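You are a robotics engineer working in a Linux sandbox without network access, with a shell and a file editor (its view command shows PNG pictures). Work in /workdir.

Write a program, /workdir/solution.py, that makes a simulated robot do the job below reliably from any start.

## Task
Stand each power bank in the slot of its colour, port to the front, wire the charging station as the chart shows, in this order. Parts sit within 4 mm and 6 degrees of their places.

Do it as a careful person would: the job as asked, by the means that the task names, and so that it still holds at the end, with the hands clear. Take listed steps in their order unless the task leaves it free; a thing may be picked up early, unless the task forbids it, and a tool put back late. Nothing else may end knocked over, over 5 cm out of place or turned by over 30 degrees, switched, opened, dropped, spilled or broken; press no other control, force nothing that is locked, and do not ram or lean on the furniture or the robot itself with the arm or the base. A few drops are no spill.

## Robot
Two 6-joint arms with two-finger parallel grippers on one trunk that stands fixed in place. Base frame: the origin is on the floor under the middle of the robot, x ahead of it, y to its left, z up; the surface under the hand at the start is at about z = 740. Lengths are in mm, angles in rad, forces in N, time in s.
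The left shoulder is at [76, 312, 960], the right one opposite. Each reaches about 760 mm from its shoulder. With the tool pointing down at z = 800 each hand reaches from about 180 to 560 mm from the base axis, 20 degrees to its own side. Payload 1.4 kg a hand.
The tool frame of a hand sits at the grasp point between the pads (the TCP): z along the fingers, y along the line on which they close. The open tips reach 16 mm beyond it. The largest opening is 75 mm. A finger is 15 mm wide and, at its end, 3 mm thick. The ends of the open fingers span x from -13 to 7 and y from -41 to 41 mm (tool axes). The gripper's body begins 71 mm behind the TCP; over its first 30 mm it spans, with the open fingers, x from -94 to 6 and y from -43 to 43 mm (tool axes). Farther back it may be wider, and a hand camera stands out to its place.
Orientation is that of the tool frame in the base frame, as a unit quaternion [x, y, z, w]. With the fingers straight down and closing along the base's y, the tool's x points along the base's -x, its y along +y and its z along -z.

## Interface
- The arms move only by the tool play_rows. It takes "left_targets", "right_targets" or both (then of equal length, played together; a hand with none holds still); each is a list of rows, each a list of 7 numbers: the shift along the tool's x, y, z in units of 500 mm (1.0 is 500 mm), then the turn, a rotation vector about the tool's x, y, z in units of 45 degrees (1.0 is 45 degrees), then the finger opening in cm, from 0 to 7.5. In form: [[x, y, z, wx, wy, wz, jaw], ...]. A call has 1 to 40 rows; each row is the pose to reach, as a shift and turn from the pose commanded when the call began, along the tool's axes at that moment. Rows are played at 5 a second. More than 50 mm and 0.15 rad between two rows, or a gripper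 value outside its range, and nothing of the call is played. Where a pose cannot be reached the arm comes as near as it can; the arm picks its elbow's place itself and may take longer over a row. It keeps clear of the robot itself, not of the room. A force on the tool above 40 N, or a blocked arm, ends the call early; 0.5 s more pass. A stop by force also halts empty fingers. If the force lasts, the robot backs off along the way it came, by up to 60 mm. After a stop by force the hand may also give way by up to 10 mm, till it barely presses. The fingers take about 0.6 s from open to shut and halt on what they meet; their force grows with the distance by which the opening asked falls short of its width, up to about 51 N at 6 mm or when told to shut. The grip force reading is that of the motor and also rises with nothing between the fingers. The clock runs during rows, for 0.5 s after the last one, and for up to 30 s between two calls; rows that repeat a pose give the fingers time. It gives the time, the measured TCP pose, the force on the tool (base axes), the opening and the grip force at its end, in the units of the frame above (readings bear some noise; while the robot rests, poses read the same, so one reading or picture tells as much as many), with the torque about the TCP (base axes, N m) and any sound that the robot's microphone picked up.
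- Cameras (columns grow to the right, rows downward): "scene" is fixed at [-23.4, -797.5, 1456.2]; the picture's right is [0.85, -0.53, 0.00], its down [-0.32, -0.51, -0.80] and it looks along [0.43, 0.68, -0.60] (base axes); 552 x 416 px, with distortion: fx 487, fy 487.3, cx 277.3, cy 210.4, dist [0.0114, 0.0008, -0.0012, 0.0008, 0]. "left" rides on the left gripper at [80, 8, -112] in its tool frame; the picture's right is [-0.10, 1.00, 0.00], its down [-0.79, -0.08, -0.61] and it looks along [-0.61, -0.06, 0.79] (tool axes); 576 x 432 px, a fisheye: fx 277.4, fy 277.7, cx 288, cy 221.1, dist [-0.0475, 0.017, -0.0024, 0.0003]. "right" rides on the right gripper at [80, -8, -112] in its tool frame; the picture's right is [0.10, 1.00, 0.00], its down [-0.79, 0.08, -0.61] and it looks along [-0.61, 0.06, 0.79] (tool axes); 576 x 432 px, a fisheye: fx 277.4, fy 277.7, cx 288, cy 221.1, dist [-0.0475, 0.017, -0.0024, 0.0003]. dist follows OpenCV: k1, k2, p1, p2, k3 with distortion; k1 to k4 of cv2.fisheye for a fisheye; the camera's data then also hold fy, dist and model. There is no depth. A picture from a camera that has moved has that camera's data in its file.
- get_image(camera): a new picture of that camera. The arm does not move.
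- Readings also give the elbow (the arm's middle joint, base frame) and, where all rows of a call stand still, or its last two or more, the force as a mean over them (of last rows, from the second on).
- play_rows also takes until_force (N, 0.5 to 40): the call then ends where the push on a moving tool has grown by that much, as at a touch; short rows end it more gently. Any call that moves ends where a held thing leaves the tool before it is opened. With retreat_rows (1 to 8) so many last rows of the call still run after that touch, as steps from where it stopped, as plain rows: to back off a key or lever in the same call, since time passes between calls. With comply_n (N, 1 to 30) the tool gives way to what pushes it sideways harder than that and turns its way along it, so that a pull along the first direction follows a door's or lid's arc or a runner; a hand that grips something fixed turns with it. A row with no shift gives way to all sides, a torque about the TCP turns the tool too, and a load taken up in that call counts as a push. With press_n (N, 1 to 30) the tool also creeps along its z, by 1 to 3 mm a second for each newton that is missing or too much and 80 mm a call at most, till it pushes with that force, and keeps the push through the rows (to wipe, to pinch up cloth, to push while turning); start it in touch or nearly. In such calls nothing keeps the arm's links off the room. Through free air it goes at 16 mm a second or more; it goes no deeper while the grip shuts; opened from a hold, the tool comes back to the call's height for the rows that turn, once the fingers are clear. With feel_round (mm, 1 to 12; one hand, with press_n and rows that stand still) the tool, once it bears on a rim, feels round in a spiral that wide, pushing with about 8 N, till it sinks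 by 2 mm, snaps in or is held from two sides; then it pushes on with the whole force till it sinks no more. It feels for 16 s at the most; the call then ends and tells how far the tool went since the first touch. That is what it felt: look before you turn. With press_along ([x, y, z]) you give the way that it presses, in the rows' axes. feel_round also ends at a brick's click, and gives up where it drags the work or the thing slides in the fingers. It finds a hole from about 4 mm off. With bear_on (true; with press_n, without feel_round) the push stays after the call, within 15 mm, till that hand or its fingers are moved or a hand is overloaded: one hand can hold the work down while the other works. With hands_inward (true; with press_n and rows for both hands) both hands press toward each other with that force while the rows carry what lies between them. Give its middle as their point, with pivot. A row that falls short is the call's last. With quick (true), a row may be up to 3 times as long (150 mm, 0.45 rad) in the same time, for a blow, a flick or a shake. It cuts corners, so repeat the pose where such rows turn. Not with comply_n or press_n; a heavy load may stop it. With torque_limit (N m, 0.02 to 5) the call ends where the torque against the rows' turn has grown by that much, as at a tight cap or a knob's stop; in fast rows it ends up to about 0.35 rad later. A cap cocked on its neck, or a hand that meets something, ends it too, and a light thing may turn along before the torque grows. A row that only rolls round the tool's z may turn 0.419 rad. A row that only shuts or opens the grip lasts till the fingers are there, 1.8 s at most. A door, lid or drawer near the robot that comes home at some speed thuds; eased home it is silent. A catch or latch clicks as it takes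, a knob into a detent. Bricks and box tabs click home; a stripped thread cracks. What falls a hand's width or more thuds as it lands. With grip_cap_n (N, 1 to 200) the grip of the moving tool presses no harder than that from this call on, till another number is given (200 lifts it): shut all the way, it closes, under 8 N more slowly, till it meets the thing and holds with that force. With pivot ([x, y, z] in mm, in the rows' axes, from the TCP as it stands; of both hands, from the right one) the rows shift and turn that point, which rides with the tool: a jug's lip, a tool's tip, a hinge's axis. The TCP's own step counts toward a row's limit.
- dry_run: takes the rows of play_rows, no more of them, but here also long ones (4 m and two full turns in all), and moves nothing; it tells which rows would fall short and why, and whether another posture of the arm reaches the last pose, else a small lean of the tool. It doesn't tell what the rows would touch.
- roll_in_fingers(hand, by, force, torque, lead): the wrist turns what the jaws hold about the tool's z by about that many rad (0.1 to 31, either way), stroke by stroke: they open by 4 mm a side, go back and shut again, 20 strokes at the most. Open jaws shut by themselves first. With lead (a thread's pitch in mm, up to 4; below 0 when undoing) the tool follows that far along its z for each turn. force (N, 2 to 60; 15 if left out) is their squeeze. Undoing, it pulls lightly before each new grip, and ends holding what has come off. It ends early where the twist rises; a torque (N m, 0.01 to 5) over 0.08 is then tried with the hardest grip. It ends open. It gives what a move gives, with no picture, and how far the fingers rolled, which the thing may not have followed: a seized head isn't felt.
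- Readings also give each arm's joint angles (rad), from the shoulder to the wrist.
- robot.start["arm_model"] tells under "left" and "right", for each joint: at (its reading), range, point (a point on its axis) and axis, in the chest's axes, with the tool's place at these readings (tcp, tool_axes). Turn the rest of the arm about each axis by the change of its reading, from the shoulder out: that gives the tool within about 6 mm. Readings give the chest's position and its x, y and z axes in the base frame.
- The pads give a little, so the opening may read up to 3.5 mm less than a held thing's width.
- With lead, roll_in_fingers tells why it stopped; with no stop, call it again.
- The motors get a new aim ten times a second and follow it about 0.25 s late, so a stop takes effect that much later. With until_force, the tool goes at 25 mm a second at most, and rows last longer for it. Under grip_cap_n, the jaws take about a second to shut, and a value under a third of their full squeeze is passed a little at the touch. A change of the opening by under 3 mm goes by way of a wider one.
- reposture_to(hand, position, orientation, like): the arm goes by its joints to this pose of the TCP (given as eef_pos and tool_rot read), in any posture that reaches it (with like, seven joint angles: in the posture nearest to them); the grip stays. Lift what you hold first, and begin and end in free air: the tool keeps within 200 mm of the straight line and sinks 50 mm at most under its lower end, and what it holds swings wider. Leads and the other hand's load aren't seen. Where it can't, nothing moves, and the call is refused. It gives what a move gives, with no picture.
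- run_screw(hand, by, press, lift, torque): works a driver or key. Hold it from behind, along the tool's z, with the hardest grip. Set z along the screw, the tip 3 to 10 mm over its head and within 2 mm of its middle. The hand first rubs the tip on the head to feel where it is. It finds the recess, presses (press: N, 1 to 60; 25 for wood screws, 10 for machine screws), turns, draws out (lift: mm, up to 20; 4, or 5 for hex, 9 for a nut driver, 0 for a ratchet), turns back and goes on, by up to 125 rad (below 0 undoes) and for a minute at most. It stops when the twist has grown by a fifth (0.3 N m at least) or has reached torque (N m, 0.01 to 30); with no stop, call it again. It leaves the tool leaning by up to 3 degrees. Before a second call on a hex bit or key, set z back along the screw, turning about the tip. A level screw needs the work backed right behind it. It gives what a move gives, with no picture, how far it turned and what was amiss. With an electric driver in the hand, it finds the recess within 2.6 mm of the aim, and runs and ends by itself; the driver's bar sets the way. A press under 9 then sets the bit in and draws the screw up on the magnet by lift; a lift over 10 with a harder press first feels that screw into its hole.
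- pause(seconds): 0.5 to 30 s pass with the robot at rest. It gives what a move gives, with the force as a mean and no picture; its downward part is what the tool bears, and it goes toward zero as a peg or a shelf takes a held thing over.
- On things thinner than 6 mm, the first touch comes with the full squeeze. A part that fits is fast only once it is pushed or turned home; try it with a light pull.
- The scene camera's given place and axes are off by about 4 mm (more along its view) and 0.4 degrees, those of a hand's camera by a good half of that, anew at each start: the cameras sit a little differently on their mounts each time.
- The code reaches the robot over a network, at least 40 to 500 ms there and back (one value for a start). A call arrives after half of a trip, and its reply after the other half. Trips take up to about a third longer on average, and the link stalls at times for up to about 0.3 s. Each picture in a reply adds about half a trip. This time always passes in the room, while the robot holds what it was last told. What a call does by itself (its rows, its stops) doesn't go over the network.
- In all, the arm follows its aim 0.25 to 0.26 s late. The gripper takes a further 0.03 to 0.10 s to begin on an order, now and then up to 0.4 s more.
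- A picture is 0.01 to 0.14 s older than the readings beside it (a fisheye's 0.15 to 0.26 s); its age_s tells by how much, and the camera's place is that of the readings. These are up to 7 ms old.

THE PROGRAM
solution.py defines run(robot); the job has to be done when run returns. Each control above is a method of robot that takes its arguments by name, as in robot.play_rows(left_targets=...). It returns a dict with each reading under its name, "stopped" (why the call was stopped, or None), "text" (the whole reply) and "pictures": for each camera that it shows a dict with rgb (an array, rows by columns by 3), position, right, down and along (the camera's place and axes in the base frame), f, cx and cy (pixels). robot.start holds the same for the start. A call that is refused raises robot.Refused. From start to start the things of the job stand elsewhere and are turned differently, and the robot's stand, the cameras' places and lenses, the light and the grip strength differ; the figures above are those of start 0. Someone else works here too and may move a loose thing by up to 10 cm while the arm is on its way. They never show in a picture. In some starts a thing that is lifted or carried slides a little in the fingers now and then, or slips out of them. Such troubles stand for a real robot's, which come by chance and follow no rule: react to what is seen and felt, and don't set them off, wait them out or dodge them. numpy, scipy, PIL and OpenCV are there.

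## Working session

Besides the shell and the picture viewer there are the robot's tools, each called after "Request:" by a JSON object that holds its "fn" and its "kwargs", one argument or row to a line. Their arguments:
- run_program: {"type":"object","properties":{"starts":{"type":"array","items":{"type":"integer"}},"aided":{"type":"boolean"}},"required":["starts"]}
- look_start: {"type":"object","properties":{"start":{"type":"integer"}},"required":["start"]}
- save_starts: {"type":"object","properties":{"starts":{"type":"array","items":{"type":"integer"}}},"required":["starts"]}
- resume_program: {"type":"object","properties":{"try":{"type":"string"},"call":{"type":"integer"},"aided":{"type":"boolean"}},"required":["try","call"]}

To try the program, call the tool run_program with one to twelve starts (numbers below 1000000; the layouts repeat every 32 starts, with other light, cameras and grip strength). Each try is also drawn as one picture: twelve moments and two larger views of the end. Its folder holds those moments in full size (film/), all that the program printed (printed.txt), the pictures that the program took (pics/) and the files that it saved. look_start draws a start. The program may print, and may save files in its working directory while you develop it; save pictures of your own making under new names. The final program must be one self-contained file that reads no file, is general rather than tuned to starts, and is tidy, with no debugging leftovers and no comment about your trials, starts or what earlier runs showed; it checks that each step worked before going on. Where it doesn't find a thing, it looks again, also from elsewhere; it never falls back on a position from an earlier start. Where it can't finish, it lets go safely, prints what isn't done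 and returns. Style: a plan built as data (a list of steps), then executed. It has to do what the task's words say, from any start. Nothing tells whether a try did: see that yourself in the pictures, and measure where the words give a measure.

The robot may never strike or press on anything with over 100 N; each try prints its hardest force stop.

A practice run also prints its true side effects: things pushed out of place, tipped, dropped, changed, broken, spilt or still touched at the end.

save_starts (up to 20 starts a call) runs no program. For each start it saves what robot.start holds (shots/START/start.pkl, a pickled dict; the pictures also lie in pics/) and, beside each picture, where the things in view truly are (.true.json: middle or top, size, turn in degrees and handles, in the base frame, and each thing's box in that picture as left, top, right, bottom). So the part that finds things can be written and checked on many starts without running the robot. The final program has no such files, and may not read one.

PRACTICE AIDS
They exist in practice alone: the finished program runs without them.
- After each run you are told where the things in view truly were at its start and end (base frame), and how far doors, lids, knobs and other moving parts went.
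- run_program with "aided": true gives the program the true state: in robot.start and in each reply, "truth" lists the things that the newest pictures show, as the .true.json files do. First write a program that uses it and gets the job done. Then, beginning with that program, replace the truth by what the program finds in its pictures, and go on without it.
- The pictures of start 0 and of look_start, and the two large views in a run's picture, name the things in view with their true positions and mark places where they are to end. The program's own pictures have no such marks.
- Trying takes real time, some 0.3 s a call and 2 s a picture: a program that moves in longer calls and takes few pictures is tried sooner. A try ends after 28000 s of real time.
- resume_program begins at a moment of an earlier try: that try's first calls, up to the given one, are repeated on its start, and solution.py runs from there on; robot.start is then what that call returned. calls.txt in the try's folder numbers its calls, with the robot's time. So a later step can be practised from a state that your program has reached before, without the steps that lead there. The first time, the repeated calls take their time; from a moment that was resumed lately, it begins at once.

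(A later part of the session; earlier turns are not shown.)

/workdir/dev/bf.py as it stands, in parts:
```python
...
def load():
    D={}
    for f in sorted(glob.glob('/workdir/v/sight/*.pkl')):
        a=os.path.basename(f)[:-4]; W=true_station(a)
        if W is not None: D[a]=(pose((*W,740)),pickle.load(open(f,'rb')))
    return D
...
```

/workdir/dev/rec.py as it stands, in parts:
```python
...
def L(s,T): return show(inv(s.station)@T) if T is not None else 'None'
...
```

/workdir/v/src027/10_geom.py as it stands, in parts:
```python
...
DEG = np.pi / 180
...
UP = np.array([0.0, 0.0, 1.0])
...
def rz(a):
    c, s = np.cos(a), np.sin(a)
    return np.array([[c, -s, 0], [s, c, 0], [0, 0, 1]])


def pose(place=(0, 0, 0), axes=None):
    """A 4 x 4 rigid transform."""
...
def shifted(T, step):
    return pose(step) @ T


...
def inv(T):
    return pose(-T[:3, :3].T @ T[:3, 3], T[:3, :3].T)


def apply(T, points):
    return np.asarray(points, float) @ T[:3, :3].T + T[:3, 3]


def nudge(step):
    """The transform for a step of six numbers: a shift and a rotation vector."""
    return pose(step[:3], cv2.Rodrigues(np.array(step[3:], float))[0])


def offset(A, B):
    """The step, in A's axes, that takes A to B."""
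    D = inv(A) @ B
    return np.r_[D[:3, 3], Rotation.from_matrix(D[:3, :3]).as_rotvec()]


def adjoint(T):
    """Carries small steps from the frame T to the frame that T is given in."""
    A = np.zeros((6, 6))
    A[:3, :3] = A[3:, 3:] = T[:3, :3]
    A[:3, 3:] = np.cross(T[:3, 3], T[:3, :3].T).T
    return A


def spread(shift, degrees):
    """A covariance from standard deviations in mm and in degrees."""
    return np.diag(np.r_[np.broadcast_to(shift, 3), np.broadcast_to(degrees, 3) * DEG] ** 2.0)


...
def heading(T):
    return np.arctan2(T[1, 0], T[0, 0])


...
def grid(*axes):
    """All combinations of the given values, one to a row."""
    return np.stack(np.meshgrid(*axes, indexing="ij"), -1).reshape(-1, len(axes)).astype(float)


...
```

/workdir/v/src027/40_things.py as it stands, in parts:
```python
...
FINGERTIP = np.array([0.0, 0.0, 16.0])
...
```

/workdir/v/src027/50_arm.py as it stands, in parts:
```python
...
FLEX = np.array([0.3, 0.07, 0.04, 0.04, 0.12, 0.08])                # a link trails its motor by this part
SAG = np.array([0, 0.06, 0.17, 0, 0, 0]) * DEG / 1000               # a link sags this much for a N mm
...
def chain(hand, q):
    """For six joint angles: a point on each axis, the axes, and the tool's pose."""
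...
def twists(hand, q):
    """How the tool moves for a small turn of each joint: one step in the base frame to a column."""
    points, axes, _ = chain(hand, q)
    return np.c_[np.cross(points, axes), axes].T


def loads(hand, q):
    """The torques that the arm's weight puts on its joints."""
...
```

```bash
cd /workdir/dev && export OMP_NUM_THREADS=1 && cat > bf3.py <<'E'
from bf import *
D=load(); res={}
seen=set()
for a,(W,S) in D.items():
    for h in ('left','right'):
        s=[x for x in S if x['hand']==h and x['found']>100]
        key=(int(a.split('_')[1])%32,h)
        if len(s)<12: continue
        Ls=[np.linalg.cholesky(np.linalg.inv(np.linalg.inv(0.5*x['info']+np.linalg.inv(spread(40,10)))+spread(1,0.3))).T for x in s]
        def model(p,q): return shifted(chain(h,q+p[:6]+SAG*loads(h,q))[2]@nudge(p[6:12]),p[12:15])
        def errs(p): return [offset(inv(model(p,x['joints'])@x['mount'])@W,x['pose']) for x in s]
        def f(p): return np.r_[np.concatenate([L@e for L,e in zip(Ls,errs(p))]),p[:6]/(8*DEG),p[6:9]/1.5,p[9:12]/(0.8*DEG),p[12:]/50]
        r=least_squares(f,np.zeros(15),x_scale=np.r_[np.full(6,.01),1,1,1,.01,.01,.01,1,1,1]); p=r.x
        print('%2d'%key[0],h[0],len(s),'off',p[:6]/DEG,p[6:9],p[9:12]/DEG,'base',p[12:],'rms %.2f'%np.sqrt(np.mean(r.fun[:-15]**2)))
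        res[a,h]=p
pickle.dump(res,open('/workdir/v/bf3.pkl','wb'))
E
time python3 bf3.py | sort -n
```

```text
 0 l 39 off [ 0.6 -0.8  0.2  0.1 -1.9 -2.7] [ 0.  -0.6 -1.4] [-0.2 -0.4  0.2] base [6.4 0.6 0.7] rms 0.70
 2 l 44 off [-0.1 -1.8  1.3  1.4  0.6  0. ] [-0.6  0.3 -1.4] [ 0.2 -0.4 -0.1] base [15.2 -0.6 -0.9] rms 0.66
 3 l 59 off [-0.6 -1.5  0.4 -1.1  2.4 -2.1] [-0.8 -0.1 -0.9] [ 0.  -0.5  0. ] base [ 1.  -4.2 -1.7] rms 0.78
 4 l 40 off [ 0.2 -0.9 -0.   3.2 -1.8  1.6] [-0.1 -0.3 -1.4] [-0.1 -0.5  0.1] base [17.5  5.7 -3. ] rms 0.65
 4 l 43 off [ 0.1 -1.  -0.   3.3 -1.8  1.6] [-0.2 -0.3 -1.3] [-0.  -0.8  0. ] base [17.8  5.9 -4. ] rms 0.68
 4 l 51 off [ 0.1 -0.9 -0.1  3.4 -1.6  1.6] [-0.3 -0.1 -1.1] [ 0.1 -0.9  0. ] base [17.8  5.5 -3.6] rms 0.71
 4 r 23 off [ 0.4 -1.   0.5 -1.8 -1.6  1.3] [-0.2  0.8 -0.9] [ 0.2 -0.5 -0.2] base [-0.4  2.8  2.8] rms 0.77
 4 r 25 off [ 0.3 -0.9  0.2 -1.5 -1.6  1.4] [-0.2  0.6 -0.9] [ 0.  -0.7 -0.1] base [-1.   3.1  2.1] rms 0.69
 4 r 29 off [ 0.4 -0.8  0.3 -1.8 -1.7  1.3] [-0.2  0.4 -0.8] [ 0.1 -0.5 -0.1] base [-0.8  2.8  3.1] rms 0.71
 5 l 40 off [ 0.3 -0.6 -0.8 -3.9 -1.  -2.1] [-0.3  0.1 -0.5] [ 0.2 -0.6 -0. ] base [-16.9  -0.1   0.4] rms 0.47
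 5 l 45 off [ 0.3 -0.7 -0.9 -3.7 -1.  -2.1] [-0.2 -0.1 -0.4] [ 0.2 -0.5  0. ] base [-16.6   0.2  -0.3] rms 0.48
 5 r 28 off [ 0.2 -0.8 -0.1  0.8 -0.8  0.1] [-0.5  0.5 -1.1] [ 0.1 -0.6 -0.1] base [ 7.2  0.7 -0.7] rms 0.66
 5 r 65 off [ 0.3 -0.9  0.1  0.6 -0.8  0.1] [-0.6  0.7 -0.8] [ 0.1 -0.4 -0.2] base [ 7.9  0.5 -0.2] rms 0.79
 7 l 43 off [ 0.  -0.9 -0.1  2.4 -0.5  0.9] [ 0.3  0.2 -0.3] [ 0.2 -0.6 -0. ] base [14.2  1.4 -1.7] rms 0.70
 7 r 23 off [ 0.5 -0.6 -0.3  4.  -2.  -0.9] [-0.1  0.2 -0.4] [ 0.1 -0.4 -0. ] base [19.4  2.6 -1.3] rms 0.60
 8 l 47 off [ 0.4 -0.8  0.4  1.5 -1.  -0.8] [-0.5 -0.3 -1.3] [ 0.1 -0.2  0.1] base [12.6  0.8 -0.9] rms 0.94
11 l 56 off [ 0.4 -1.   0.2  0.3 -1.7  1.7] [-0.4 -0.4 -1.7] [-0.1 -0.6  0.1] base [ 6.9  4.1 -1.2] rms 0.79
11 l 64 off [ 0.5 -1.1  0.3  0.2 -1.8  1.6] [-0.2 -0.5 -1.2] [-0.1 -0.6  0.1] base [ 6.7  4.1 -0.9] rms 0.69
11 r 18 off [-0.3 -0.7 -0.1  1.   0.3 -4.7] [-0.2  0.4 -1. ] [-0.1 -0.4 -0. ] base [ 7.3 -1.8 -1.2] rms 0.58
12 l 39 off [ 0.7 -0.8  0.1  1.8 -3.   1.4] [-0.8 -0.  -1.7] [ 0.2 -0.6 -0. ] base [11.6  5.6 -2.9] rms 0.64
12 r 29 off [-0.3 -0.8  0.3  1.5  0.4 -0.1] [-0.4  0.4 -0.6] [ 0.  -0.7 -0.1] base [11.8  1.4  0.1] rms 0.66
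13 l 36 off [-0.2 -1.4  0.1 -2.4  1.9 -3.8] [-0.8 -0.4 -0.8] [ 0.  -0.4  0.1] base [-7.7 -6.3 -1.7] rms 0.51
14 l 48 off [-0.6 -0.9 -0.1  1.4  1.7 -0.6] [-0.8  0.1 -1.5] [-0.  -0.3 -0. ] base [ 9.2 -1.4 -2.3] rms 0.61
14 r 20 off [-0.4 -0.7 -0.4 -1.   1.3 -0.6] [-0.6 -0.6 -0.7] [-0.1 -0.7  0.1] base [-2.4 -0.8  0.1] rms 0.49
15 l 40 off [ 0.2 -0.9  0.   3.2 -1.   0.7] [ 0.1 -0.3 -0.8] [ 0.2 -0.8  0.1] base [18.2  2.4 -2.3] rms 0.77
15 r 22 off [ 0.5 -0.9 -0.2  1.5 -1.8 -1.7] [-0.3  0.3 -1. ] [ 0.  -0.8 -0. ] base [ 8.8  1.8 -2.2] rms 0.63
16 l 55 off [ 0.1 -1.6  1.   0.4 -0.6  6.5] [-1.  -0.3 -0.3] [-0.2 -0.4  0. ] base [ 9.7  5.7 -0. ] rms 0.85
17 l 47 off [ 0.4 -1.3  0.4  2.6 -0.5  0.8] [-0.7  0.3 -1.1] [ 0.  -0.5 -0.1] base [15.3 -0.6 -3.3] rms 0.52
17 r 15 off [-0.4 -0.9  0.3 -0.9  1.   2.4] [-0.1  0.5 -1.6] [-0.  -0.5 -0.1] base [ 1.8  1.2 -0.6] rms 0.65
18 l 59 off [ 0.1 -1.2  0.2 -0.9 -1.1  1.4] [-0.1 -0.2 -0.8] [-0.1 -0.6  0. ] base [ 1.4  4.  -0.4] rms 0.83
18 r 21 off [ 0.3 -1.   0.3  1.4 -1.5  0.5] [ 0.2  0.6 -1.3] [ 0.1 -0.9 -0.1] base [11.4  2.7 -0.5] rms 0.52
19 l 36 off [-0.1 -1.2  0.2  1.9  0.5 -2.4] [ 0.4  0.2 -0.3] [-0.  -0.5 -0. ] base [12.4 -2.6 -1.4] rms 0.63
19 l 37 off [-0.2 -1.1  0.1  1.9  0.6 -2.6] [ 0.1  0.2 -0.1] [ 0.2 -0.6 -0. ] base [12.  -2.6 -1.1] rms 0.62
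19 l 58 off [-0.1 -1.3  0.2  1.8  0.4 -2.5] [0.1 0.1 0.3] [ 0.  -0.6 -0. ] base [11.8 -2.6 -1.6] rms 0.62
19 l 81 off [-0.1 -1.2  0.3  1.6  0.3 -2.7] [-0.5 -0.  -0.7] [ 0.1 -0.4  0. ] base [12.1 -2.6 -1.5] rms 0.64
19 r 24 off [-0.1 -0.3 -0.4 10.   2.2  1.6] [0.4 1.  1.7] [ 0.  -0.3 -0.2] base [41.5 -7.3 -5.2] rms 0.91
19 r 27 off [-0.1 -0.3 -0.8 10.7  2.2  2.1] [-0.8 -0.6  0.9] [-0.2 -0.5  0.1] base [40.4 -6.2 -8. ] rms 1.33
19 r 29 off [-0.1 -0.6 -0.1  9.9  2.2  1.6] [0.5 1.2 0. ] [ 0.1  0.1 -0.3] base [43.1 -8.2 -8.4] rms 1.37
19 r 85 off [-0.1 -0.9  0.3  9.7  2.4  1.6] [-0.9  1.1  0.1] [ 0.1 -0.1 -0.3] base [43.1 -7.  -9.6] rms 0.75
20 l 49 off [ 0.6 -0.9  0.9  1.9 -0.6  0.3] [-0.6  0.4 -1.5] [ 0.1 -0.8 -0.1] base [16.5 -1.8  1.8] rms 0.75
20 r 14 off [-0.4 -0.7 -0.5  0.7  1.1  1.3] [ 0.   0.8 -0.9] [ 0.  -0.7 -0.2] base [ 4.5  0.4 -1.9] rms 0.57
21 l 54 off [-0.2 -1.1  0.  -1.6  0.9  0.6] [-0.8  0.2 -1.4] [ 0.1 -0.5 -0. ] base [-3.3 -0.6 -1.4] rms 0.57
21 r 12 off [-0.4 -0.9  0.1  0.6  1.7  1.8] [0.1 0.6 0.1] [ 0.2 -0.4 -0.1] base [ 6.9 -0.3  0.1] rms 0.57
22 l 54 off [-0.7 -0.9  0.2  1.5  1.8 -3. ] [-0.1 -0.  -0.9] [ 0.2 -0.9  0. ] base [11.8 -3.2 -0.1] rms 0.64
22 r 22 off [-0.3 -0.4  0.1 -1.9  0.9 -0.1] [ 0.   0.9 -0.5] [ 0.1 -0.7 -0.2] base [-1.2 -1.7  3.6] rms 0.72
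23 l 46 off [ 0.2 -0.5 -0.7 -2.9 -1.4  2. ] [1.2 0.  0.2] [ 0.2 -0.5 -0. ] base [-10.4   5.1   4.4] rms 0.94
23 l 50 off [ 0.3 -0.3 -0.4 -3.2 -1.4  2. ] [1.4 0.4 0.3] [ 0.3 -0.7 -0.1] base [-9.6  4.3  6.4] rms 0.88
23 l 52 off [ 0.4 -0.8 -0.2 -3.3 -1.4  2.1] [-0.3 -1.1 -1.1] [ 0.1 -0.4  0.2] base [-10.8   4.6   1.5] rms 0.92
23 r 25 off [ 0.  -0.3  0.5 -2.3 -0.4  4.2] [-0.2  0.2 -1.3] [ 0.2 -0.7 -0.1] base [-1.1  3.7  7.3] rms 0.73
23 r 52 off [ 0.1 -0.7  0.7 -2.3 -0.4  4.2] [-1.2  0.8 -2.5] [ 0.2 -0.5 -0.2] base [-1.2  2.8  4.5] rms 0.66
24 l 50 off [-0.8 -1.1  0.4  3.8  2.1 -2.1] [-0.6 -0.6 -1. ] [ 0.1 -0.8  0.1] base [21.1 -2.6 -4. ] rms 0.96
24 r 27 off [ 0.3 -0.7 -0.1 -1.5 -1.2  0.5] [-0.2  1.  -1.4] [-0.1 -0.5 -0.2] base [-1.5  1.5  2.1] rms 0.66
25 l 43 off [ 0.1 -1.1  0.4  2.  -1.  -3.2] [-0.5  0.1 -1.3] [ 0.2 -0.5  0. ] base [14.2  0.4 -0.8] rms 0.67
25 r 18 off [-0.1 -0.5 -0.3 -2.2  0.5  4. ] [-0.3 -0.4 -0.8] [-0.2 -0.5  0.1] base [-5.8  2.8  3.2] rms 0.57
26 l 42 off [ 0.5 -0.8 -0.1 -0.  -1.5 -1.9] [-0.6 -0.  -1.2] [-0.2 -0.5  0. ] base [ 3.   0.2 -0.6] rms 0.62
26 r 21 off [-0.4 -0.5 -0.2 -4.9  0.5  0.2] [-0.7  0.9 -1.9] [ 0.1 -0.2 -0.2] base [-16.8  -0.5   2.9] rms 0.70
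27 l 52 off [ 0.8 -1.6  0.6  3.4 -2.6  1.8] [-0.9  0.6 -0.1] [ 0.3 -0.3 -0.1] base [18.7  3.2 -3.2] rms 0.57
28 l 47 off [-0.  -1.2 -0.1  0.3  0.6 -0.2] [-0.8 -0.8 -1.6] [-0.  -0.3  0.2] base [ 4.2 -0.8 -2.8] rms 0.66
28 l 51 off [-0.2 -1.  -0.2  0.4  0.7  0. ] [-1.  -0.  -0.8] [-0.1 -0.6  0. ] base [ 4.1 -0.3 -2.4] rms 0.59
28 r 12 off [ 0.1 -1.   0.2 -2.1 -0.5 -0.6] [-0.3  0.5 -1.7] [ 0.2 -0.6 -0.1] base [-3.4  0.8  0.4] rms 0.49
29 l 58 off [-0.  -1.1  0.5 -0.3  0.1 -4.6] [-0.7  0.  -1.1] [ 0.2 -0.5  0. ] base [ 5.3 -3.1  1.1] rms 0.67
30 l 32 off [-0.3 -1.7  0.5 -1.9  0.9  1.7] [ 0.2  0.3 -0.6] [ 0.2 -0.3 -0.1] base [-2.8  0.1 -0.6] rms 0.39
31 l 49 off [ 0.1 -1.5  0.8 -0.3 -0.3  0.4] [-0.6 -0.1 -1.3] [ 0.1 -0.5  0. ] base [ 5.7  0.5 -1.3] rms 0.50
real	0m54.114s
user	0m53.967s
sys	0m0.052s
```

```bash
cd /workdir/dev && export OMP_NUM_THREADS=1 && cat > bf4.py <<'E'
from bf import *
D=load(); res=pickle.load(open('/workdir/v/bf3.pkl','rb'))
np.set_printoptions(precision=2,suppress=True,linewidth=200)
# base shift against offsets
U={}
for (a,h),p in res.items(): U.setdefault((int(a.split('_')[1])%32,h),[]).append(p)
P=np.array([np.mean(v,0) for v in U.values()]); Hs=[k[1] for k in U]
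print('mean',P.mean(0)[:6]/DEG,P.mean(0)[6:9],P.mean(0)[9:12]/DEG,P.mean(0)[12:]); print('sd',P.std(0)[:6]/DEG,P.std(0)[6:9],P.std(0)[9:12]/DEG,P.std(0)[12:])
X=np.c_[P[:,:6]/DEG,np.ones(len(P))]; B=np.linalg.lstsq(X,P[:,12:],rcond=None)[0]; print(B.T,(P[:,12:]-X@B).std(0))
best=[]
for q in grid([0],np.arange(-20,60,10),np.arange(50,150,10),np.arange(0,80,10),[0],[0])*DEG:
    r=np.array([(shifted(chain(h,q+p[:6]+SAG*loads(h,q))[2]@nudge(p[6:12]),p[12:])[:3,3]-chain(h,q)[2][:3,3]) for h,p in zip(Hs,P)])
    best.append((np.linalg.norm(r.std(0)),q/DEG,r.mean(0),r.std(0),chain('left',q)[2][:3,3]))
for b in sorted(best,key=lambda b:b[0])[:6]: print(*b)
# global terms
names=['flex%d'%j for j in range(6)]+['sag%d'%j for j in (1,2,3)]+['back%d'%j for j in range(6)]+['bank%d'%j for j in (1,2,3)]+['gain%d'%j for j in range(6)]+['w4','w5']
blocks=[]
for (a,h),p in res.items():
    W,S=D[a]; A=[];G=[];b=[]
    for x in S:
        if x['hand']!=h or x['found']<100: continue
        q=x['joints']; L=np.linalg.cholesky(np.linalg.inv(np.linalg.inv(0.5*x['info']+np.linalg.inv(spread(40,10)))+spread(0.5,0.15))).T
        def e(p): return offset(inv(shifted(chain(h,q+p[:6]+SAG*loads(h,q))[2]@nudge(p[6:12]),p[12:15])@x['mount'])@W,x['pose'])
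        e0=e(p); J=np.array([(e(p+1e-4*v)-e0)/1e-4 for v in np.eye(15)]).T; Jq=J[:,:6]
        d=x['aim']-x['motors']; ld=loads(h,q); pts,ax,T=chain(h,q)
        bank=np.cross(ax,T[:3,3]-pts)@(-1.9*UP)*(x['held']=='bank')
        w=np.cross(ax,apply(T,[-40,0,-110])-pts)@(-9.8*UP)
        F=np.c_[Jq*d,(Jq*ld*DEG/1000)[:,1:4],Jq*np.tanh(d/(0.3*DEG))*DEG,(Jq*bank*DEG/1000)[:,1:4],Jq*q*0.01,(Jq*w*DEG/1000)[:,4:]]
        A.append(L@J);G.append(L@F);b.append(-L@e0)
    pr=np.diag(1/np.r_[np.full(6,8*DEG),1.5,1.5,1.5,np.full(3,.8*DEG),50,50,50])
    A=np.vstack(A+[pr]);G=np.vstack(G+[np.zeros((15,len(names)))]);b=np.concatenate(b+[-pr@p])
    Q=np.linalg.qr(A)[0]; blocks.append((G-Q@(Q.T@G),b-Q@(Q.T@b)))
pickle.dump((names,blocks),open('/workdir/v/bf4.pkl','wb'))
G=np.vstack([x[0] for x in blocks]); b=np.concatenate([x[1] for x in blocks])
for use in ([],['flex'],['sag'],['flex','sag'],['flex','sag','back'],['flex','sag','bank','w'],['flex','sag','back','bank','gain','w']):
    c=[i for i,n in enumerate(names) if n[:-1] in use]; wt=np.ones(len(b)); g=np.zeros(len(c)); r=b
    for _ in range(4):
        if c: g=np.linalg.lstsq(G[:,c]*wt[:,None],b*wt,rcond=None)[0]; r=b-G[:,c]@g
        wt=1/np.sqrt(1+(r/2)**2)
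    print(use,'rms %.3f mad %.3f'%(np.sqrt(np.mean(r**2)),np.mean(np.abs(r))),{names[i]:round(v,2) for i,v in zip(c,g)})
E
time python3 bf4.py 2>&1 | sed 's/np.float64//g'
```

```text
mean [ 0.03 -0.96  0.15  0.45 -0.17  0.04] [-0.36  0.15 -0.97] [ 0.06 -0.54 -0.03] [ 6.51  0.47 -0.57]
sd [0.39 0.34 0.41 2.5  1.37 2.22] [0.38 0.43 0.54] [0.13 0.17 0.1 ] [10.46  2.83  2.34]
[[-2.03  2.3   6.    4.05 -0.62 -0.01  5.95]
 [-7.13 -0.47 -0.18 -0.06 -3.25  0.64 -0.3 ]
 [-0.06  4.84  3.56 -0.72 -0.17  0.03  3.84]] [0.48 0.55 0.83]
1.1237646853650889 [ 0. 30. 90. 60.  0.  0.] [0.64 0.26 0.33] [0.61 0.53 0.78] [410.18 300.   877.79]
1.134568747261908 [  0.  30. 100.  50.   0.   0.] [0.64 0.25 0.73] [0.59 0.56 0.79] [394.25 300.   836.81]
1.1692498807574416 [  0.  20. 100.  60.   0.   0.] [0.58 0.24 0.4 ] [0.64 0.63 0.75] [368.47 300.   897.24]
1.1754994863563972 [ 0. 30. 80. 70.  0.  0.] [0.88 0.26 0.1 ] [0.71 0.53 0.77] [418.75 300.   920.92]
1.1899837826285622 [ 0. 40. 90. 50.  0.  0.] [0.67 0.27 0.6 ] [0.6  0.53 0.88] [431.94 300.   810.42]
1.2003738437421394 [ 0. 40. 80. 60.  0.  0.] [0.7  0.27 0.17] [0.61 0.56 0.87] [447.87 300.   851.4 ]
[] rms 1.111 mad 0.817 {}
['flex'] rms 1.054 mad 0.767 {'flex0': (-0.11), 'flex1': (0.02), 'flex2': (0.03), 'flex3': (-0.02), 'flex4': (-0.02), 'flex5': (0.01)}
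['sag'] rms 1.002 mad 0.736 {'sag1': (0.04), 'sag2': (-0.21), 'sag3': (0.39)}
['flex', 'sag'] rms 0.969 mad 0.705 {'flex0': (-0.1), 'flex1': (0.01), 'flex2': (0.02), 'flex3': (0.0), 'flex4': (-0.02), 'flex5': (-0.0), 'sag1': (0.04), 'sag2': (-0.19), 'sag3': (0.35)}
['flex', 'sag', 'back'] rms 0.938 mad 0.672 {'flex0': (0.49), 'flex1': (0.03), 'flex2': (0.04), 'flex3': (0.03), 'flex4': (0.1), 'flex5': (0.12), 'sag1': (0.04), 'sag2': (-0.19), 'sag3': (0.34), 'back0': (-0.3), 'back1': (-0.04), 'back2': (-0.02), 'back3': (-0.03), 'back4': (-0.13), 'back5': (-0.1)}
['flex', 'sag', 'bank', 'w'] rms 0.963 mad 0.700 {'flex0': (-0.11), 'flex1': (0.01), 'flex2': (0.02), 'flex3': (0.0), 'flex4': (-0.02), 'flex5': (-0.0), 'sag1': (0.04), 'sag2': (-0.19), 'sag3': (0.33), 'bank1': (-0.14), 'bank2': (0.19), 'bank3': (-0.53), 'w4': (-0.14), 'w5': (4.67)}
['flex', 'sag', 'back', 'bank', 'gain', 'w'] rms 0.924 mad 0.657 {'flex0': (0.49), 'flex1': (0.0), 'flex2': (0.02), 'flex3': (0.03), 'flex4': (0.11), 'flex5': (0.11), 'sag1': (-0.09), 'sag2': (-0.14), 'sag3': (0.68), 'back0': (-0.3), 'back1': (0.01), 'back2': (-0.0), 'back3': (-0.03), 'back4': (-0.14), 'back5': (-0.09), 'bank1': (-0.15), 'bank2': (0.22), 'bank3': (-0.47), 'gain0': (0.17), 'gain1': (1.6), 'gain2': (0.1), 'gain3': (0.63), 'gain4': (0.54), 'gain5': (0.1), 'w4': (0.65), 'w5': (4.8)}
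real	0m12.556s
user	0m12.388s
sys	0m0.099s
```

```bash
cd /workdir/dev && export OMP_NUM_THREADS=1 && cat > kf.py <<'E'
from bf import *
D=load(); np.set_printoptions(precision=2,suppress=True,linewidth=200)
QN=np.array([0,30,90,60,0,0])*DEG
def run_filter(S,W0,c):
    n=15+6*c['gm']; F={'left':4,'right':4+n}; x=np.zeros(4+2*n); P=np.zeros((4+2*n,)*2); P[:4,:4]=np.diag(np.r_[30,30,c['z'],5*DEG]**2)
    x[:4]=*S[0]['W'][:2,3],740,heading(S[0]['W']); sag=np.array(c['sag'])*DEG/1000
    for h,f in F.items():
        sd=np.r_[np.array(c['sd'])*DEG,np.full(3,c['hs']),np.full(3,c['hr']*DEG),np.full(3,c['bs']),np.array(c['tr'])[:6*c['gm']]*DEG]; M=np.eye(n)
        x[f:f+6]=np.array(c['mean'])*DEG
        if c['base']:
            pts,ax,T=chain(h,QN); M[12:15,:6]=-np.cross(ax,T[:3,3]-pts).T
            x[f+12:f+15]=M[12:15,:6]@(x[f:f+6]+sag*loads(h,QN))
        P[f:f+n,f:f+n]=M@np.diag(sd**2)@M.T
    out=[]; cnt={'left':0,'right':0}
    for s in S:
        h=s['hand']; f=F[h]; j=f+np.arange(6); q=s['motors']-np.array(c['flex'])*(s['aim']-s['motors'])
        for t in s['travel']:
            P[j,j]+=(c['q0']*DEG)**2+(np.array(c['q1'])*DEG)**2*min(t,1.5)
            if c['gm']:
                k=np.exp(-t/c['tau']-c['t0']); i=j+15; x[i]*=k; P[i]*=k; P[:,i]*=k; P[i,i]+=(1-k*k)*(np.array(c['tr'])*DEG)**2
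        def bent(x): return q+x[f:f+6]+sag*loads(h,q)+(x[f+15:f+21] if c['gm'] else 0)
        def tool(x): return shifted(chain(h,bent(x))[2]@nudge(x[f+6:f+12]),x[f+12:f+15])
        def St(x): return pose(x[:3],rz(x[3]))
        tipm=apply(inv(s['pose'])@inv(s['mount']),FINGERTIP); tipe=apply(inv(St(x))@tool(x),FINGERTIP)
        rot=np.linalg.norm(offset(inv(tool(x)@s['mount'])@St(x),s['pose'])[3:])/DEG
        out.append((cnt[h],s['found'],sum(s['travel']),*(tipe-tipm),rot)); cnt[h]+=1
        R=np.linalg.inv(c['inf']*s['info']+np.linalg.inv(spread(40,10)))+spread(*c['r']); b=x.copy()
        for _ in range(3 if cnt[h]<3 else 1):
            W=St(x); back=adjoint(inv(W)); H=np.zeros((6,len(x))); H[:3,:3],H[5,3]=W[:3,:3].T,1
            H[:,f:f+6]=-back@adjoint(pose(x[f+12:f+15]))@twists(h,bent(x)); H[:,f+6:f+12]=-back@adjoint(tool(x)); H[:,f+12:f+15]=-back[:,:3]
            if c['gm']: H[:,f+15:f+21]=H[:,f:f+6]
            miss=offset(inv(tool(x)@s['mount'])@W,s['pose'])+H@(x-b); K=P@H.T@np.linalg.inv(H@P@H.T+R); x=b+K@miss
        P=P-K@H@P; P=(P+P.T)/2
    return np.array(out),np.r_[x[:3]-W0[:3,3],x[3]/DEG]
OLD=dict(gm=0,base=0,z=1,sd=[2]*6,mean=[0]*6,hs=1,hr=.6,bs=0,tr=[0]*6,sag=[0,.06,.17,0,0,0],flex=list(FLEX),q0=.04,q1=.15,inf=.5,r=(.1,.03),tau=1,t0=0)
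def ev(name,c):
    O=[run_filter(S,W,c) for W,S in D.values()]; E=np.vstack([o[0] for o in O]); We=np.array([o[1] for o in O])
    E=E[E[:,1]>100]; d=np.linalg.norm(E[:,3:6],axis=1); pc=lambda m,v=d: np.percentile(v[m],[50,90,99])
    print('%-16s'%name,'early',pc((E[:,0]>0)&(E[:,0]<6)),'far',pc((E[:,0]>5)&(E[:,2]>1)),'rot',pc((E[:,0]>5)&(E[:,2]>1),E[:,6]),'near',pc((E[:,0]>5)&(E[:,2]<=1)),'W',np.sqrt((We**2).mean(0)),flush=True)
NEW={**OLD,'base':1,'sd':[.5,.8,.6,3.5,1.6,2.5],'bs':1.5}
if __name__=='__main__':
    ev('old',OLD); ev('base',NEW)
    N2={**NEW,'sag':[0,.1,0,.35,0,0]}; ev('sag',N2)
    for q1 in (.1,.06): ev('q1 %.2f'%q1,{**N2,'q1':q1})
    ev('q0',{**N2,'q1':.06,'q0':.02})
    ev('r',{**N2,'q1':.06,'r':(.3,.08)})
    ev('gm',{**N2,'q1':.03,'q0':0,'gm':1,'tr':[.12,.06,.08,.2,.15,.2],'tau':.5,'t0':.1})
E
time python3 kf.py
```

```text
old              early [ 2.32  5.61 15.52] far [1.8  3.68 5.84] rot [0.43 0.83 1.29] near [1.32 2.44 3.92] W [11.28 10.91  1.36  1.61]
base             early [ 2.31  4.5  12.36] far [1.79 3.61 5.98] rot [0.43 0.81 1.26] near [1.29 2.39 3.95] W [1.46 1.51 0.22 0.15]
sag              early [ 2.52  4.68 13.3 ] far [1.68 3.43 5.36] rot [0.39 0.73 1.17] near [1.24 2.33 4.16] W [0.89 1.51 0.25 0.14]
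q1 0.10          early [ 2.45  4.61 13.26] far [1.65 3.34 5.23] rot [0.41 0.77 1.17] near [1.23 2.26 3.87] W [0.85 1.44 0.23 0.13]
q1 0.06          early [ 2.42  4.54 13.26] far [1.63 3.28 5.21] rot [0.44 0.82 1.19] near [1.21 2.28 3.63] W [0.77 1.29 0.25 0.12]
q0               early [ 2.42  4.57 13.29] far [1.64 3.26 5.18] rot [0.48 0.87 1.21] near [1.23 2.32 3.55] W [0.73 1.18 0.27 0.11]
r                early [ 2.39  4.55 13.06] far [1.58 3.19 4.96] rot [0.43 0.8  1.19] near [1.2  2.24 3.55] W [0.76 1.22 0.23 0.12]
gm               early [ 2.51  4.59 13.42] far [1.42 2.91 5.03] rot [0.39 0.75 1.12] near [1.16 2.18 3.62] W [0.93 0.89 0.2  0.12]
real	0m21.684s
user	0m21.434s
sys	0m0.086s
```

```bash
cd /workdir/dev && export OMP_NUM_THREADS=1 && cat > kf2.py <<'E'
from kf import *
import kf
N2={**NEW,'sag':[0,.1,0,.35,0,0],'q1':.08,'r':(.2,.05)}
GM={**N2,'q1':.03,'q0':0,'gm':1,'tr':[.12,.06,.08,.2,.15,.2],'tau':.5,'t0':.1,'r':(.1,.03)}
for name,c in (('old',OLD),('new',N2),('gm',GM)):
    O=np.vstack([run_filter(S,W,c)[0] for a,(W,S) in D.items() if int(a.split('_')[1])%32==19])
    O=O[(O[:,1]>100)&(O[:,0]>0)]; print(name,np.percentile(np.linalg.norm(O[:,3:6],axis=1),[50,90,99,100]))
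    O=np.vstack([run_filter(S,W,c)[0] for a,(W,S) in D.items()])
    O=O[(O[:,1]>100)&(O[:,0]>5)]; print('   axes far',O[O[:,2]>1,3:6].std(0),O[O[:,2]>1,3:6].mean(0),'near',O[O[:,2]<1,3:6].std(0),O[O[:,2]<1,3:6].mean(0))
ev('N2',N2)
ev('flex0',{**N2,'flex':[.4,.06,.02,.04,.14,.08]})
ev('sag b',{**N2,'sag':[0,.1,0,.6,0,0]})
ev('sag c',{**N2,'sag':[0,.03,0,.5,0,0]})
ev('mean',{**N2,'mean':[0,-.5,0,0,0,0],'sd':[.4,.5,.5,3,1.5,2.3],'hs':.7,'hr':.4,'bs':1})
ev('q1 vec',{**N2,'q1':[.1,.04,.05,.12,.1,.15]})
ev('gm',GM)
ev('gm2',{**GM,'tau':.2})
ev('gm3',{**GM,'tr':[.15,.05,.06,.15,.15,.2]})
ev('gm4',{**GM,'q1':.015})
E
time python3 kf2.py
```

```text
old [ 2.    3.86 11.07 29.21]
   axes far [1.21 1.26 1.57] [ 0.05 -0.12  0.62] near [0.91 0.95 1.05] [0.18 0.05 0.13]
new [ 1.77  3.38 11.55 22.45]
   axes far [0.95 1.1  1.43] [ 0.17 -0.1   0.75] near [0.83 0.86 1.  ] [0.1  0.06 0.08]
gm [ 1.49  3.54  9.57 21.2 ]
   axes far [0.86 0.98 1.31] [ 0.1  -0.22  0.65] near [0.79 0.78 0.96] [-0.02  0.04  0.01]
N2               early [ 2.43  4.58 13.18] far [1.61 3.28 5.12] rot [0.42 0.79 1.17] near [1.21 2.25 3.69] W [0.81 1.34 0.22 0.12]
flex0            early [ 2.26  4.4  13.14] far [1.59 3.3  5.05] rot [0.41 0.78 1.2 ] near [1.13 2.22 3.69] W [0.8  1.36 0.23 0.12]
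sag b            early [ 2.44  4.73 13.46] far [1.61 3.3  5.48] rot [0.41 0.76 1.15] near [1.24 2.27 3.8 ] W [0.65 1.35 0.25 0.12]
sag c            early [ 2.03  4.84 12.56] far [1.75 3.55 5.94] rot [0.43 0.83 1.26] near [1.23 2.28 4.02] W [0.7  1.34 0.45 0.13]
mean             early [ 2.35  4.17 11.86] far [1.61 3.28 5.05] rot [0.42 0.79 1.14] near [1.22 2.26 3.75] W [0.7  1.23 0.29 0.12]
q1 vec           early [ 2.46  4.52 12.71] far [1.59 3.24 5.01] rot [0.43 0.78 1.21] near [1.2  2.24 3.71] W [0.95 1.5  0.22 0.14]
gm               early [ 2.51  4.59 13.42] far [1.42 2.91 5.03] rot [0.39 0.75 1.12] near [1.16 2.18 3.62] W [0.93 0.89 0.2  0.12]
gm2              early [ 2.55  4.67 13.47] far [1.43 2.93 5.09] rot [0.39 0.75 1.11] near [1.16 2.18 3.51] W [0.92 0.89 0.2  0.12]
gm3              early [ 2.47  4.47 12.68] far [1.41 2.84 4.94] rot [0.4  0.76 1.11] near [1.14 2.14 3.47] W [0.9  0.9  0.2  0.12]
gm4              early [ 2.53  4.56 13.3 ] far [1.43 2.94 5.01] rot [0.39 0.75 1.16] near [1.16 2.16 3.63] W [0.93 0.76 0.21 0.12]
real	0m34.733s
user	0m34.455s
sys	0m0.095s
```

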